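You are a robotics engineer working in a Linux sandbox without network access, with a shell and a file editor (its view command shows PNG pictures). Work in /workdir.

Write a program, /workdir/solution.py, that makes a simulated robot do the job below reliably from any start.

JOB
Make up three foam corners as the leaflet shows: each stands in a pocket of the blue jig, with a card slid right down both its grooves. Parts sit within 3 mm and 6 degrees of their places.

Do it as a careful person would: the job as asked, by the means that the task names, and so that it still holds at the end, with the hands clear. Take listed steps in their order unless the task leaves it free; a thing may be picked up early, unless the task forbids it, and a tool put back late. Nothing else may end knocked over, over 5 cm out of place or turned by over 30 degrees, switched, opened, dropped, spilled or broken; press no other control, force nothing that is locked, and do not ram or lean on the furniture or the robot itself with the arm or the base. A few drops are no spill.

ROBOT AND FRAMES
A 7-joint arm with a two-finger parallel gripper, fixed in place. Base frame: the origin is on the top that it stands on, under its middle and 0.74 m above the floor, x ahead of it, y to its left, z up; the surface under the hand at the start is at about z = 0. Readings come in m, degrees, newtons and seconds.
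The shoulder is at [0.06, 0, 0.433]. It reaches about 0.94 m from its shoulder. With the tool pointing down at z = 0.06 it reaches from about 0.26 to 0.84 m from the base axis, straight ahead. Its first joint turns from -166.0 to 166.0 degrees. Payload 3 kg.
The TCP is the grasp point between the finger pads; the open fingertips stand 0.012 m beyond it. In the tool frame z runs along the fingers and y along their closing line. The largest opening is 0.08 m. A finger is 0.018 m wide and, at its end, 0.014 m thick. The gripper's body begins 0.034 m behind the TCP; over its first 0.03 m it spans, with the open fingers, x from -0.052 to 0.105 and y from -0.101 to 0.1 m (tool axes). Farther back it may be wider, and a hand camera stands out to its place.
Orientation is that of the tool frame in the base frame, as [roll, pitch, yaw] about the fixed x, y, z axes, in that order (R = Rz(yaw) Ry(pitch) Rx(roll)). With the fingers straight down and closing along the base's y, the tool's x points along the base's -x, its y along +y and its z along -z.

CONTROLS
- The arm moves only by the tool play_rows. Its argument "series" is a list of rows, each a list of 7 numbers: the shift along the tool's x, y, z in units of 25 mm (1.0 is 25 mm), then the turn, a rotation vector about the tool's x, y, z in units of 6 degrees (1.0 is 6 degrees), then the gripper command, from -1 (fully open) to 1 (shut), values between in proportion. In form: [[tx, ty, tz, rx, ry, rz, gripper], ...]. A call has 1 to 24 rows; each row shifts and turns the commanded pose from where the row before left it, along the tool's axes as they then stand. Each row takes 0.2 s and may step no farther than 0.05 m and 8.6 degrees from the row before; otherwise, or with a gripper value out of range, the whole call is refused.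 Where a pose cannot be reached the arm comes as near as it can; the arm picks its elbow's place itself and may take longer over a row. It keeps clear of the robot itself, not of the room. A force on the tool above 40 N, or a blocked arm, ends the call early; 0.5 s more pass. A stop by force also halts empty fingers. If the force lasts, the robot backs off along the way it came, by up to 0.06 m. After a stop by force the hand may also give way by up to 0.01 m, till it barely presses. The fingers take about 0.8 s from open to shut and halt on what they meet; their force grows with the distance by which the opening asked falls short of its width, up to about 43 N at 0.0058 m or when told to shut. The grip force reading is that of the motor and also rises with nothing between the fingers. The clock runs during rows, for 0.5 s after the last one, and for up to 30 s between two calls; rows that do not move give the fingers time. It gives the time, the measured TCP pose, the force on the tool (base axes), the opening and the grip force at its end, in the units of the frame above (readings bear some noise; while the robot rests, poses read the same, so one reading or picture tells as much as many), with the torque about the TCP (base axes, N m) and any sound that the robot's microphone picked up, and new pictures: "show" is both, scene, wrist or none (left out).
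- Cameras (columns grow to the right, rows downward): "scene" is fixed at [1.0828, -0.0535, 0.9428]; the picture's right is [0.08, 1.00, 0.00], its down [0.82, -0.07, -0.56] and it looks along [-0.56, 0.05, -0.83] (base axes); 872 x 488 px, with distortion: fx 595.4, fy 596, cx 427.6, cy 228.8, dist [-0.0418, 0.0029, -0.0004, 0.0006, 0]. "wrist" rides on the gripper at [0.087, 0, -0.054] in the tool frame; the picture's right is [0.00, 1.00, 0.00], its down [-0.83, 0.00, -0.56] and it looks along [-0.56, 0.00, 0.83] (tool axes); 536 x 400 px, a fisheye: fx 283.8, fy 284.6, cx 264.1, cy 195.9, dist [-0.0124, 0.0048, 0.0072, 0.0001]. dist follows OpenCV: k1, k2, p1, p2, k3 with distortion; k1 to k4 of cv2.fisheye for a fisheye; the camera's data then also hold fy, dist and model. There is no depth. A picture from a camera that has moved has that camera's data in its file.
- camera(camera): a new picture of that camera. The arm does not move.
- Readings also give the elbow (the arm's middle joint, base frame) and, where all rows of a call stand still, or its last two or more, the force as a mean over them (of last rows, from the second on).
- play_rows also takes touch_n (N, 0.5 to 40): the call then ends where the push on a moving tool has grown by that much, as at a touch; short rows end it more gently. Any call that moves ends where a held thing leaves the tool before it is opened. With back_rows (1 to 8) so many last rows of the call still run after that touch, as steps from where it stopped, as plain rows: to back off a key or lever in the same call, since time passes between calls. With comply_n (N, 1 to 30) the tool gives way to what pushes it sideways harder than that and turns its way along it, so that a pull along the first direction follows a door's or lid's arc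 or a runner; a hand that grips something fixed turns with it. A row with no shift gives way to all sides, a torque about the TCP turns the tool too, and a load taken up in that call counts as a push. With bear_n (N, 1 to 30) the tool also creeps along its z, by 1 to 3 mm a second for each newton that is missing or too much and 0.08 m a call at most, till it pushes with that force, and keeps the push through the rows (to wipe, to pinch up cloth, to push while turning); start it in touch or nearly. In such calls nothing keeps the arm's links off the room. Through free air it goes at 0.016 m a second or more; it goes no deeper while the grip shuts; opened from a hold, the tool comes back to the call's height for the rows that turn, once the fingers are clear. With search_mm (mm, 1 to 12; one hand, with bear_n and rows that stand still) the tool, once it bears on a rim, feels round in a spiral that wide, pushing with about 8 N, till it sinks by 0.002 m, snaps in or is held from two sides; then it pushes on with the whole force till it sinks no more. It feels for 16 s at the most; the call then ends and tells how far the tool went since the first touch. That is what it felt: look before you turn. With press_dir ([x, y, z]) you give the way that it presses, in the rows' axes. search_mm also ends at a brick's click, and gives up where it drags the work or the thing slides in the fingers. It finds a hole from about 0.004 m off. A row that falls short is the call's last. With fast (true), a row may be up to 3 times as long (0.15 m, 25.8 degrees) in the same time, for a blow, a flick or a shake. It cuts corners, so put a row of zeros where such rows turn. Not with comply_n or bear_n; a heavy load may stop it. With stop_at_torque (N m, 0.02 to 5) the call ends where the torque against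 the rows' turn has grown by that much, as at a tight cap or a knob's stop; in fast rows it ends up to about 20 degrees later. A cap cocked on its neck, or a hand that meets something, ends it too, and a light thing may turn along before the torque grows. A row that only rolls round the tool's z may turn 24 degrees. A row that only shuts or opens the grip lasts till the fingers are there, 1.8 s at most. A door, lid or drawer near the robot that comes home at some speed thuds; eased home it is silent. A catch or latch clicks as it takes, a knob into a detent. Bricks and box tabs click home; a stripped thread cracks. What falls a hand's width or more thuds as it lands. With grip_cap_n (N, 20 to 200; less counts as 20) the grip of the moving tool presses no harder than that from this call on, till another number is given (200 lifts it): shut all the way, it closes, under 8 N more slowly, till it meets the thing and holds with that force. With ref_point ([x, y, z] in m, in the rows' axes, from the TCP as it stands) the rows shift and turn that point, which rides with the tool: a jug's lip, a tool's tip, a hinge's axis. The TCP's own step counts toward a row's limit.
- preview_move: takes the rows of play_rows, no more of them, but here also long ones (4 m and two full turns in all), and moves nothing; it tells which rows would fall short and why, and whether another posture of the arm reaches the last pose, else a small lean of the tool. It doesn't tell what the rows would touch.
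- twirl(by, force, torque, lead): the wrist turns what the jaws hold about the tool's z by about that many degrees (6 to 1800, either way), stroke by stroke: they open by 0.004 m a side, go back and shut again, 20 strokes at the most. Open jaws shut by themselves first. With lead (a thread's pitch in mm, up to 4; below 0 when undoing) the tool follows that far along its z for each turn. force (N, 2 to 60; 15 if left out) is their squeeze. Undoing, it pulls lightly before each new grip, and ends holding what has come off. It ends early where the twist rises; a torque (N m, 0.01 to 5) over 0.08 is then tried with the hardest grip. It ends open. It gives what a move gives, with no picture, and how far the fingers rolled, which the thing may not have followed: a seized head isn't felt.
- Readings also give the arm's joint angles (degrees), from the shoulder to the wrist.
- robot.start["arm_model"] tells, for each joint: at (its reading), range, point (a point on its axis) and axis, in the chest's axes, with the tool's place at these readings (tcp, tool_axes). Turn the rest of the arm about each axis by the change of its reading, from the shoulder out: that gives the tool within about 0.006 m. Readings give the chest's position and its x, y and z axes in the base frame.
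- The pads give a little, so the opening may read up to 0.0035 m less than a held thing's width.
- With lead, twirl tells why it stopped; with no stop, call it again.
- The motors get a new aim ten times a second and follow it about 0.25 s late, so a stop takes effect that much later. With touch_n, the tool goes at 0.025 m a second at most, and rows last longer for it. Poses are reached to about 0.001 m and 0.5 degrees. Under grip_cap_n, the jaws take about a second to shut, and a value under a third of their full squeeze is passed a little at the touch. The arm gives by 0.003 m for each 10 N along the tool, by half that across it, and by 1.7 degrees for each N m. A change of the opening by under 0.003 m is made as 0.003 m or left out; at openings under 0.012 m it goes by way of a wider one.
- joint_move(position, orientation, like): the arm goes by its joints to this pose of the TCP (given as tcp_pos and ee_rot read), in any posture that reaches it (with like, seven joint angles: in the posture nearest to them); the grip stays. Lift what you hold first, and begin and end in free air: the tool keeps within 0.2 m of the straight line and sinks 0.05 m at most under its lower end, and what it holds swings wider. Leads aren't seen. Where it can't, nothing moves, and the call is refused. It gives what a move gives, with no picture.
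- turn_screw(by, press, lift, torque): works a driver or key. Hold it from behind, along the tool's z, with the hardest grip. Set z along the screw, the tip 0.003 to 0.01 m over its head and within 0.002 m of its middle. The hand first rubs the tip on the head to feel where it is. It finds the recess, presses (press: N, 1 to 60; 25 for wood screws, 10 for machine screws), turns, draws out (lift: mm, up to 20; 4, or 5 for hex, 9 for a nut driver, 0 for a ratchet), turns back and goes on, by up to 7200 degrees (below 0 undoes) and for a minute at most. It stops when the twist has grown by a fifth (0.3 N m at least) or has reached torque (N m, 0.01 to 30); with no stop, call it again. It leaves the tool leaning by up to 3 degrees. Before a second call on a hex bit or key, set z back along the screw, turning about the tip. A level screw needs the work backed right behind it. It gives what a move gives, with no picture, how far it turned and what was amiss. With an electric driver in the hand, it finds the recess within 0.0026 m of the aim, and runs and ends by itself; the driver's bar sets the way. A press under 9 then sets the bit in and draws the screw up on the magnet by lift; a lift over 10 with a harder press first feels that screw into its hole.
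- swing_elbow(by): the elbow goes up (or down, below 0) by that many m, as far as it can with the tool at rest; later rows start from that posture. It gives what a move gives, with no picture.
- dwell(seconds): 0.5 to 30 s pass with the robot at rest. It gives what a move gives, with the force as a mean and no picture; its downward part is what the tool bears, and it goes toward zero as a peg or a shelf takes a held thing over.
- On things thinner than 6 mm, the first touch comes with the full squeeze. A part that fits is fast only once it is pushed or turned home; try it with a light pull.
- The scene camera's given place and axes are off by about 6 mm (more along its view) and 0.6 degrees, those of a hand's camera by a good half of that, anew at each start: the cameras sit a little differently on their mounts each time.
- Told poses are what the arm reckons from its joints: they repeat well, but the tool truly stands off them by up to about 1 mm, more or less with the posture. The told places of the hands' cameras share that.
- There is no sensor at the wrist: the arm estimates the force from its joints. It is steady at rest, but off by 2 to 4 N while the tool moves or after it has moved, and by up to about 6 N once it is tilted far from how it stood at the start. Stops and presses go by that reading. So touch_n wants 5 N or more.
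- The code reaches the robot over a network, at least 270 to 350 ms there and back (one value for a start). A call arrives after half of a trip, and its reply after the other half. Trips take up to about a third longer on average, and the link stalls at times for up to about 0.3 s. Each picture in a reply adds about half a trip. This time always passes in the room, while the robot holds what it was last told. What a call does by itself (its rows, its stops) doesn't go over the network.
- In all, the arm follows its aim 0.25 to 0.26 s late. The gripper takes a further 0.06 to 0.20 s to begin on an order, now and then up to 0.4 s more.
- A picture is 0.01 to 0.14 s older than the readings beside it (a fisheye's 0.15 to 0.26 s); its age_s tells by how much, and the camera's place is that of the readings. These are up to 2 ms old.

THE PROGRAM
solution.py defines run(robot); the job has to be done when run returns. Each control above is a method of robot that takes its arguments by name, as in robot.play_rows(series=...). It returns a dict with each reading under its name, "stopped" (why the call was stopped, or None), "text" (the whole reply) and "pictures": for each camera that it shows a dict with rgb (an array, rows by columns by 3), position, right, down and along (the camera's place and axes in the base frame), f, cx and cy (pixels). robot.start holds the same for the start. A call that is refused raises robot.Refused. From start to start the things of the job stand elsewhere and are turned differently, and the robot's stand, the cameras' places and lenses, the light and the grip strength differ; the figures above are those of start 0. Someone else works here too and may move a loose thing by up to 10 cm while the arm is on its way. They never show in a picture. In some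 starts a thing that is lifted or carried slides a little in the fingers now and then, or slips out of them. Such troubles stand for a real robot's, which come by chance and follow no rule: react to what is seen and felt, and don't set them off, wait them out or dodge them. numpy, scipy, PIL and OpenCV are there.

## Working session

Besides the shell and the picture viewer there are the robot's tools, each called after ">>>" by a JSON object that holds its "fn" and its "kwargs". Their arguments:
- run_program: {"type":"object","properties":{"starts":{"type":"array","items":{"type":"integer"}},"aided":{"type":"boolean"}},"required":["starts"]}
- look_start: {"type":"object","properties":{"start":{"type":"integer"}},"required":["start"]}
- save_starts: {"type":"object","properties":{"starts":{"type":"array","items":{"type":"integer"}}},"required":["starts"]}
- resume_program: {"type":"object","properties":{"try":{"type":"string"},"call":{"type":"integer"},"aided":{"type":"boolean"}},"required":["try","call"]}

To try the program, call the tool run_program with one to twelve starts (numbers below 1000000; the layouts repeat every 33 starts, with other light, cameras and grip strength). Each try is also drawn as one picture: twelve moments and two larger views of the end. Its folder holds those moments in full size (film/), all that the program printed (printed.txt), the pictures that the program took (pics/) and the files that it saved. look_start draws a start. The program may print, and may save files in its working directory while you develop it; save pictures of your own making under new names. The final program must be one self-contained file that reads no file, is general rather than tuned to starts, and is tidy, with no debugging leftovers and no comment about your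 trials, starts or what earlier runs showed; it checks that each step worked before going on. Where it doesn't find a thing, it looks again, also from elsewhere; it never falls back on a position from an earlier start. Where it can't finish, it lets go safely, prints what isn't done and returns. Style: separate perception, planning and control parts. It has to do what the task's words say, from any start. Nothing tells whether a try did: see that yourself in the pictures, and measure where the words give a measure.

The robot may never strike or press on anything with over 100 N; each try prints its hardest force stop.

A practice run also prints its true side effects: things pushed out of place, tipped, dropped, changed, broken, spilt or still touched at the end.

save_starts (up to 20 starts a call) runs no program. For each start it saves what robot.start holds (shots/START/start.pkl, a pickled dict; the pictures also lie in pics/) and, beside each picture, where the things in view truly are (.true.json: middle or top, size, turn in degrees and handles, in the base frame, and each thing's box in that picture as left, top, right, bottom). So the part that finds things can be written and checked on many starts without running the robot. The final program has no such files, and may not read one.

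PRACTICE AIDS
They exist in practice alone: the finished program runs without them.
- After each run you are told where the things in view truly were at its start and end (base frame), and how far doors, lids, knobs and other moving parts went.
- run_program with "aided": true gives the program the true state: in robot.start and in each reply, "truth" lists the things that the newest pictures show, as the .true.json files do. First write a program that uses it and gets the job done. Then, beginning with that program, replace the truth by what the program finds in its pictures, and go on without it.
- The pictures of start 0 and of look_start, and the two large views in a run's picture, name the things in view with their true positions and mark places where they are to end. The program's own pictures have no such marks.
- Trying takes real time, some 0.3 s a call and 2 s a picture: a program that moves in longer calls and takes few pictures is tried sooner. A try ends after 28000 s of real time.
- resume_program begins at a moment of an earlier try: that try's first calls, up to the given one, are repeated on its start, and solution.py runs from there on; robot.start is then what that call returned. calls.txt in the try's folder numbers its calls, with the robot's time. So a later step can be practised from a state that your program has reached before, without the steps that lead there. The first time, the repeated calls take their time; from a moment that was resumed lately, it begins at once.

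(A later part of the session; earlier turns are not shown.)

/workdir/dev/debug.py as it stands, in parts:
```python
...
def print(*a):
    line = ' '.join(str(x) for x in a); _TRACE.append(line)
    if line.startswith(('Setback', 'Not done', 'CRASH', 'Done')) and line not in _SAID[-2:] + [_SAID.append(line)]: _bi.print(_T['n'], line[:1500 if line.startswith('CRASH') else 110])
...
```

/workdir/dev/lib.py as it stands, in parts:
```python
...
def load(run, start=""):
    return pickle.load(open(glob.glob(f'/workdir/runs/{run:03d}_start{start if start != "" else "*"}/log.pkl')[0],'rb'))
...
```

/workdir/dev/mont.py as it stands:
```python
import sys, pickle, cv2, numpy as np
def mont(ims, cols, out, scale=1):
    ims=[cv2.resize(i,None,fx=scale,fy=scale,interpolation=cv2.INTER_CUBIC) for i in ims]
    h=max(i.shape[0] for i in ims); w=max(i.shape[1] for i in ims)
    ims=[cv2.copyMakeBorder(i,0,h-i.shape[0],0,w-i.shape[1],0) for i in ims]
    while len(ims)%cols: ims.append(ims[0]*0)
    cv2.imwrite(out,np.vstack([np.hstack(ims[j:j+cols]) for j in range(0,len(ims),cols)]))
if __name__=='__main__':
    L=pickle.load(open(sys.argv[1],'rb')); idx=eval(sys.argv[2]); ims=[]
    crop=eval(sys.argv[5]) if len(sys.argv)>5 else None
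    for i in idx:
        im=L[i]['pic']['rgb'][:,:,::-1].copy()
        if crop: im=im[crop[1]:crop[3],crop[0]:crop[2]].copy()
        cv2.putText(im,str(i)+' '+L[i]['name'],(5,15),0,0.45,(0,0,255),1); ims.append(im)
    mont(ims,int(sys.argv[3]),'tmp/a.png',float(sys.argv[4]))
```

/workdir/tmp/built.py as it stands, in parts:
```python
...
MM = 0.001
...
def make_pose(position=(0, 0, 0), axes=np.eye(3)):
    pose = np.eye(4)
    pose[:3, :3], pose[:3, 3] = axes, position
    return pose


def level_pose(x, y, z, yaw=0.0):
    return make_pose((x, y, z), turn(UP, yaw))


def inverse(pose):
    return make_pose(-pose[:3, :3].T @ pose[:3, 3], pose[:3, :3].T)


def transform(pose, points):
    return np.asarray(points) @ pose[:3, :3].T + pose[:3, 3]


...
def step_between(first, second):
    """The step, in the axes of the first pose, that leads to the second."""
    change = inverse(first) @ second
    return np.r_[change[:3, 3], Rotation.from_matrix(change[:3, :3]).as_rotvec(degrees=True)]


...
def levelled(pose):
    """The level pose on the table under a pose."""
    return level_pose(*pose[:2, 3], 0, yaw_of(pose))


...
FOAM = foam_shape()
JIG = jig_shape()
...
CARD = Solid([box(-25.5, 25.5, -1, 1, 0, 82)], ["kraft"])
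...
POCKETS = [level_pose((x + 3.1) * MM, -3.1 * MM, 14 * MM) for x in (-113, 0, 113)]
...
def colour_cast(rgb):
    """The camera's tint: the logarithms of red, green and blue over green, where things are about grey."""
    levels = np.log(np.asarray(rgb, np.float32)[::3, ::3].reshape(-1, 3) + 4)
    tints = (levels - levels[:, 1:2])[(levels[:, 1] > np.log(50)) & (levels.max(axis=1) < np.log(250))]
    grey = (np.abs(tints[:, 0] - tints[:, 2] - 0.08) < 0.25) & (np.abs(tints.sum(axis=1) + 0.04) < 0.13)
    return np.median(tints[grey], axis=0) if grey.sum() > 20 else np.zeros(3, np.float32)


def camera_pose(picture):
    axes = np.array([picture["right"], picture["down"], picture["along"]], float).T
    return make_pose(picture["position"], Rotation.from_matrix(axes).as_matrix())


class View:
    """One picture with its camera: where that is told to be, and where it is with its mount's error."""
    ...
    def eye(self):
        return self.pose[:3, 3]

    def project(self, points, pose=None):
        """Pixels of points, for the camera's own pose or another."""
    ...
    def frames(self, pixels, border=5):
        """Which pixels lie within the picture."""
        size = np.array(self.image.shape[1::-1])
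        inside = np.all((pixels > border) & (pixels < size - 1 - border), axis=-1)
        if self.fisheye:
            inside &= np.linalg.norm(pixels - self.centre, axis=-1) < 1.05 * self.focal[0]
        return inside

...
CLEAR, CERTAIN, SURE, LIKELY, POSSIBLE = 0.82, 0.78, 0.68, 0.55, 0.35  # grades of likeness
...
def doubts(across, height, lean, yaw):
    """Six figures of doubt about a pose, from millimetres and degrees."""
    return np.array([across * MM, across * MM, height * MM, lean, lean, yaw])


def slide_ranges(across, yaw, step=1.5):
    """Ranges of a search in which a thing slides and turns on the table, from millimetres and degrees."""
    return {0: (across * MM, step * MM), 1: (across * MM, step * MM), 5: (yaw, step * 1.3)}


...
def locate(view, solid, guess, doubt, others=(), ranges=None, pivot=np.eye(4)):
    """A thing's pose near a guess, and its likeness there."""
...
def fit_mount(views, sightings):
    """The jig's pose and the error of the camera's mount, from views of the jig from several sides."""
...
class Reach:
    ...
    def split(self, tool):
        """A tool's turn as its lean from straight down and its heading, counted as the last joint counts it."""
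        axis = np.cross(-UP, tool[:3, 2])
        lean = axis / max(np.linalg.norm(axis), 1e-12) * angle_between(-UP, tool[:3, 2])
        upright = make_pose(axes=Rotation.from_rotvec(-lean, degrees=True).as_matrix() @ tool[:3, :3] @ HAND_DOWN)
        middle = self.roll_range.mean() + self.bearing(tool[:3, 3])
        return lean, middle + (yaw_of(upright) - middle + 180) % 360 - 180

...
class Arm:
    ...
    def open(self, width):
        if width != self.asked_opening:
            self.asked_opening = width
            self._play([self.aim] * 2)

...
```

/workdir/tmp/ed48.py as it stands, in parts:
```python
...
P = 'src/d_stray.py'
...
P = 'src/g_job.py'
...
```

View /workdir/tmp/last165.png

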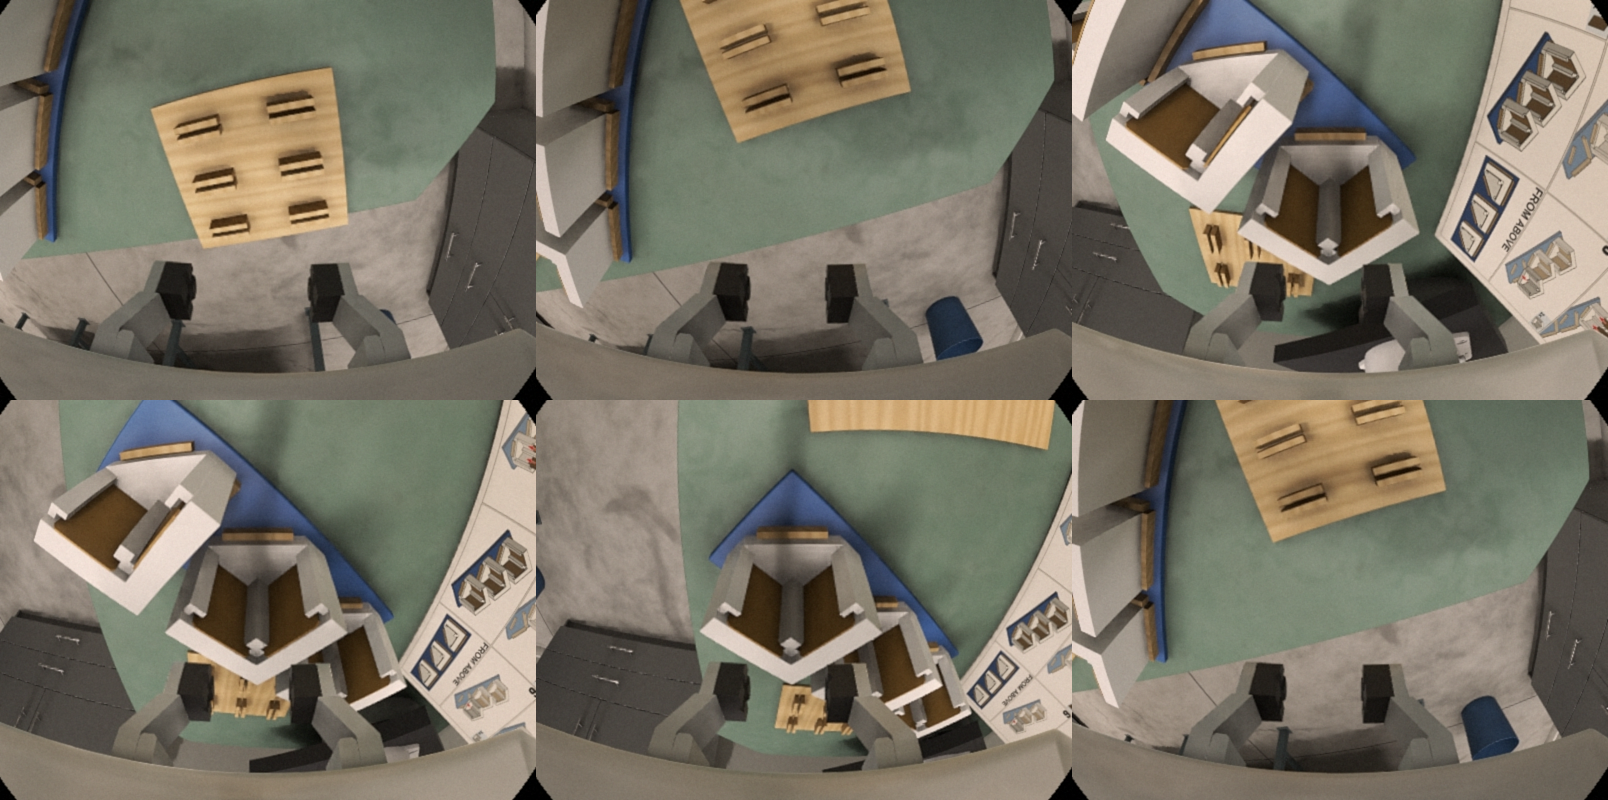

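```bash
cd /workdir && cat > tmp/fine.py <<'E'
exec(open('/workdir/dev/lib.py').read())
from PIL import Image
from multiprocessing import Pool
M = make_pose(np.array([0.087,0,-0.054]))
M[:3,:3] = np.array([[0,1,0],[-0.83,0,-0.56],[-0.56,0,0.83]]).T / np.array([1,np.hypot(.83,.56),np.hypot(.83,.56)])
def one(line):
    st, jig, foams, cards = line.split('|')
    jx, jy, jyaw = map(float, jig.split()); J0 = level_pose(jx*MM, jy*MM, 0, jyaw)
    files = sorted(glob.glob(f'/workdir/runs/{sys.argv[1]}_start{st}/pics/*_wrist.json'))
    pics = []
    for f in files:
        p = json.load(open(f)); p['rgb'] = np.array(Image.open(f[:-4]+'png').convert('RGB')); pics.append(p)
    cast = np.median([colour_cast(p['rgb']) for p in pics], axis=0)
    mk = lambda p, e=None: View(p, cast, camera_pose(p), e, camera_pose(p) @ inverse(M), 0.05)
    views, sights = [], []
    for p in pics[:9]:
        v = mk(p)
        if v.frames(v.project(J0[None,:3,3]), 60)[0]:
            J, m = locate(v, JIG, J0, doubts(8,4,1,3), [], slide_ranges(12,4))
            if m > SURE: views.append(v); sights.append(J)
    Jc, err = fit_mount(views[-4:], sights[-4:])
    out = {}
    for p in pics[-9:-1]:
        v = mk(p, err)
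        d = [np.linalg.norm(v.project(transform(J0@P, np.array([[0,0,.05]])))[0]-v.centre) for P in POCKETS]
        k = int(np.argmin(d))
        if d[k] > 40 or v.eye[2] < 0.225: continue
        F = [Jc@P for P in POCKETS]
        J, mj = locate(v, JIG, levelled(Jc), doubts(3,1,0.2,1), [(FOAM,q) for q in F], slide_ranges(6,4))
        Fk, mf = locate(v, FOAM, J@POCKETS[k], doubts(3,.2,.1,3), [(FOAM,q) for i,q in enumerate(F) if i!=k]+[(JIG,J)], slide_ranges(6,4))
        rel = inverse(J@POCKETS[k]) @ Fk; o = step_between(np.eye(4), rel)
        # each card at the worst end of its groove's play, 1.5 mm along and 1.4 mm across
        worst = max(np.linalg.norm(transform(rel@G, CARD.middle + np.array([a,b,0])*MM)[:2] - transform(G, CARD.middle)[:2])/MM
                    for G in GROOVES for a in (-1.5,1.5) for b in (-1.4,1.4))
        usual = max(np.linalg.norm(transform(rel@G, CARD.middle)[:2] + np.array([-1.1,1.1])*MM - transform(G, CARD.middle)[:2])/MM for G in GROOVES)
        out[k] = 'p%d (%+.1f %+.1f %+.1f°) card %.1f (≤%.1f) [%.2f %.2f]' % (k, o[0]/MM, o[1]/MM, o[5], usual, worst, mj, mf)
    return st + ' ' + ' | '.join(out[k] for k in sorted(out))
with Pool(4) as P: print('\n'.join(P.map(one, open(sys.argv[2]).readlines())))
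E
python3 tmp/fine.py 082 tmp/ends82.txt
```

```text
162 p0 (-0.5 -0.7 -0.2°) card 1.7 (≤2.9) [0.94 0.79] | p1 (+0.3 -0.5 +0.4°) card 1.2 (≤2.8) [0.96 0.80]
163 p0 (+0.1 -0.7 +0.4°) card 1.2 (≤2.8) [0.94 0.79] | p1 (-0.4 -1.1 +0.2°) card 1.5 (≤3.2) [0.91 0.77] | p2 (-0.4 -0.6 +0.2°) card 1.7 (≤2.8) [0.88 0.86]
164 p0 (-0.0 -0.1 +0.1°) card 1.6 (≤2.2) [0.93 0.81] | p1 (+0.4 -0.2 +0.1°) card 1.2 (≤2.4) [0.90 0.81] | p2 (+0.5 -0.6 +0.3°) card 0.9 (≤3.0) [0.90 0.85]
165 p0 (+0.7 -0.1 +0.2°) card 1.1 (≤2.7) [0.87 0.83] | p1 (+0.3 -0.8 +0.2°) card 0.9 (≤2.9) [0.89 0.83] | p2 (+0.1 -0.4 -0.2°) card 1.3 (≤2.5) [0.92 0.84]
166 p0 (-0.7 -1.0 -0.2°) card 1.8 (≤3.3) [0.97 0.78] | p1 (-0.6 -1.2 -0.1°) card 1.7 (≤3.3) [0.92 0.82] | p2 (-0.6 -1.8 +0.2°) card 1.9 (≤3.9) [0.98 0.83]
167 p1 (-0.6 +0.2 +0.1°) card 2.2 (≤2.7) [0.98 0.85] | p2 (+0.6 -0.3 -0.3°) card 1.1 (≤2.8) [0.97 0.84]
169 p0 (-0.3 -1.0 -0.1°) card 1.4 (≤3.0) [0.98 0.80] | p1 (-0.6 -1.2 -0.2°) card 1.7 (≤3.4) [0.96 0.81]
170 
175 p0 (-0.1 -0.7 +0.4°) card 1.4 (≤2.7) [0.97 0.81] | p1 (-1.0 -0.9 -0.1°) card 2.1 (≤3.4) [0.95 0.82] | p2 (+0.5 +0.3 -0.1°) card 1.6 (≤2.7) [0.98 0.85]
177 p2 (-0.3 -1.2 +0.1°) card 1.4 (≤3.2) [0.98 0.83]
178 p0 (-0.6 -0.5 -0.1°) card 1.8 (≤2.8) [0.91 0.84] | p1 (+0.2 -0.0 -0.0°) card 1.4 (≤2.2) [0.95 0.80]
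179 
```

```bash
cd /workdir && cmp solution.py runs/082_start179/solution.py && echo same; grep -nE "(^|[^._a-z])open\(|pickle|imread|imwrite|truth|np\.load|np\.save" solution.py | grep -v "def open"; grep -n "^import\|^from\|print(" solution.py
```

```text
same
14:import contextlib
15:import heapq
16:import itertools
18:import cv2
19:import numpy as np
20:from scipy.ndimage import gaussian_filter
21:from scipy.optimize import least_squares
22:from scipy.spatial.transform import Rotation
23:from scipy.stats import siegelslopes
2432:                print(f"Setback: {trouble}.")
3026:    print("Not done: " + "; ".join(undone) + "." if undone else "Done: three corners are made up.")
```

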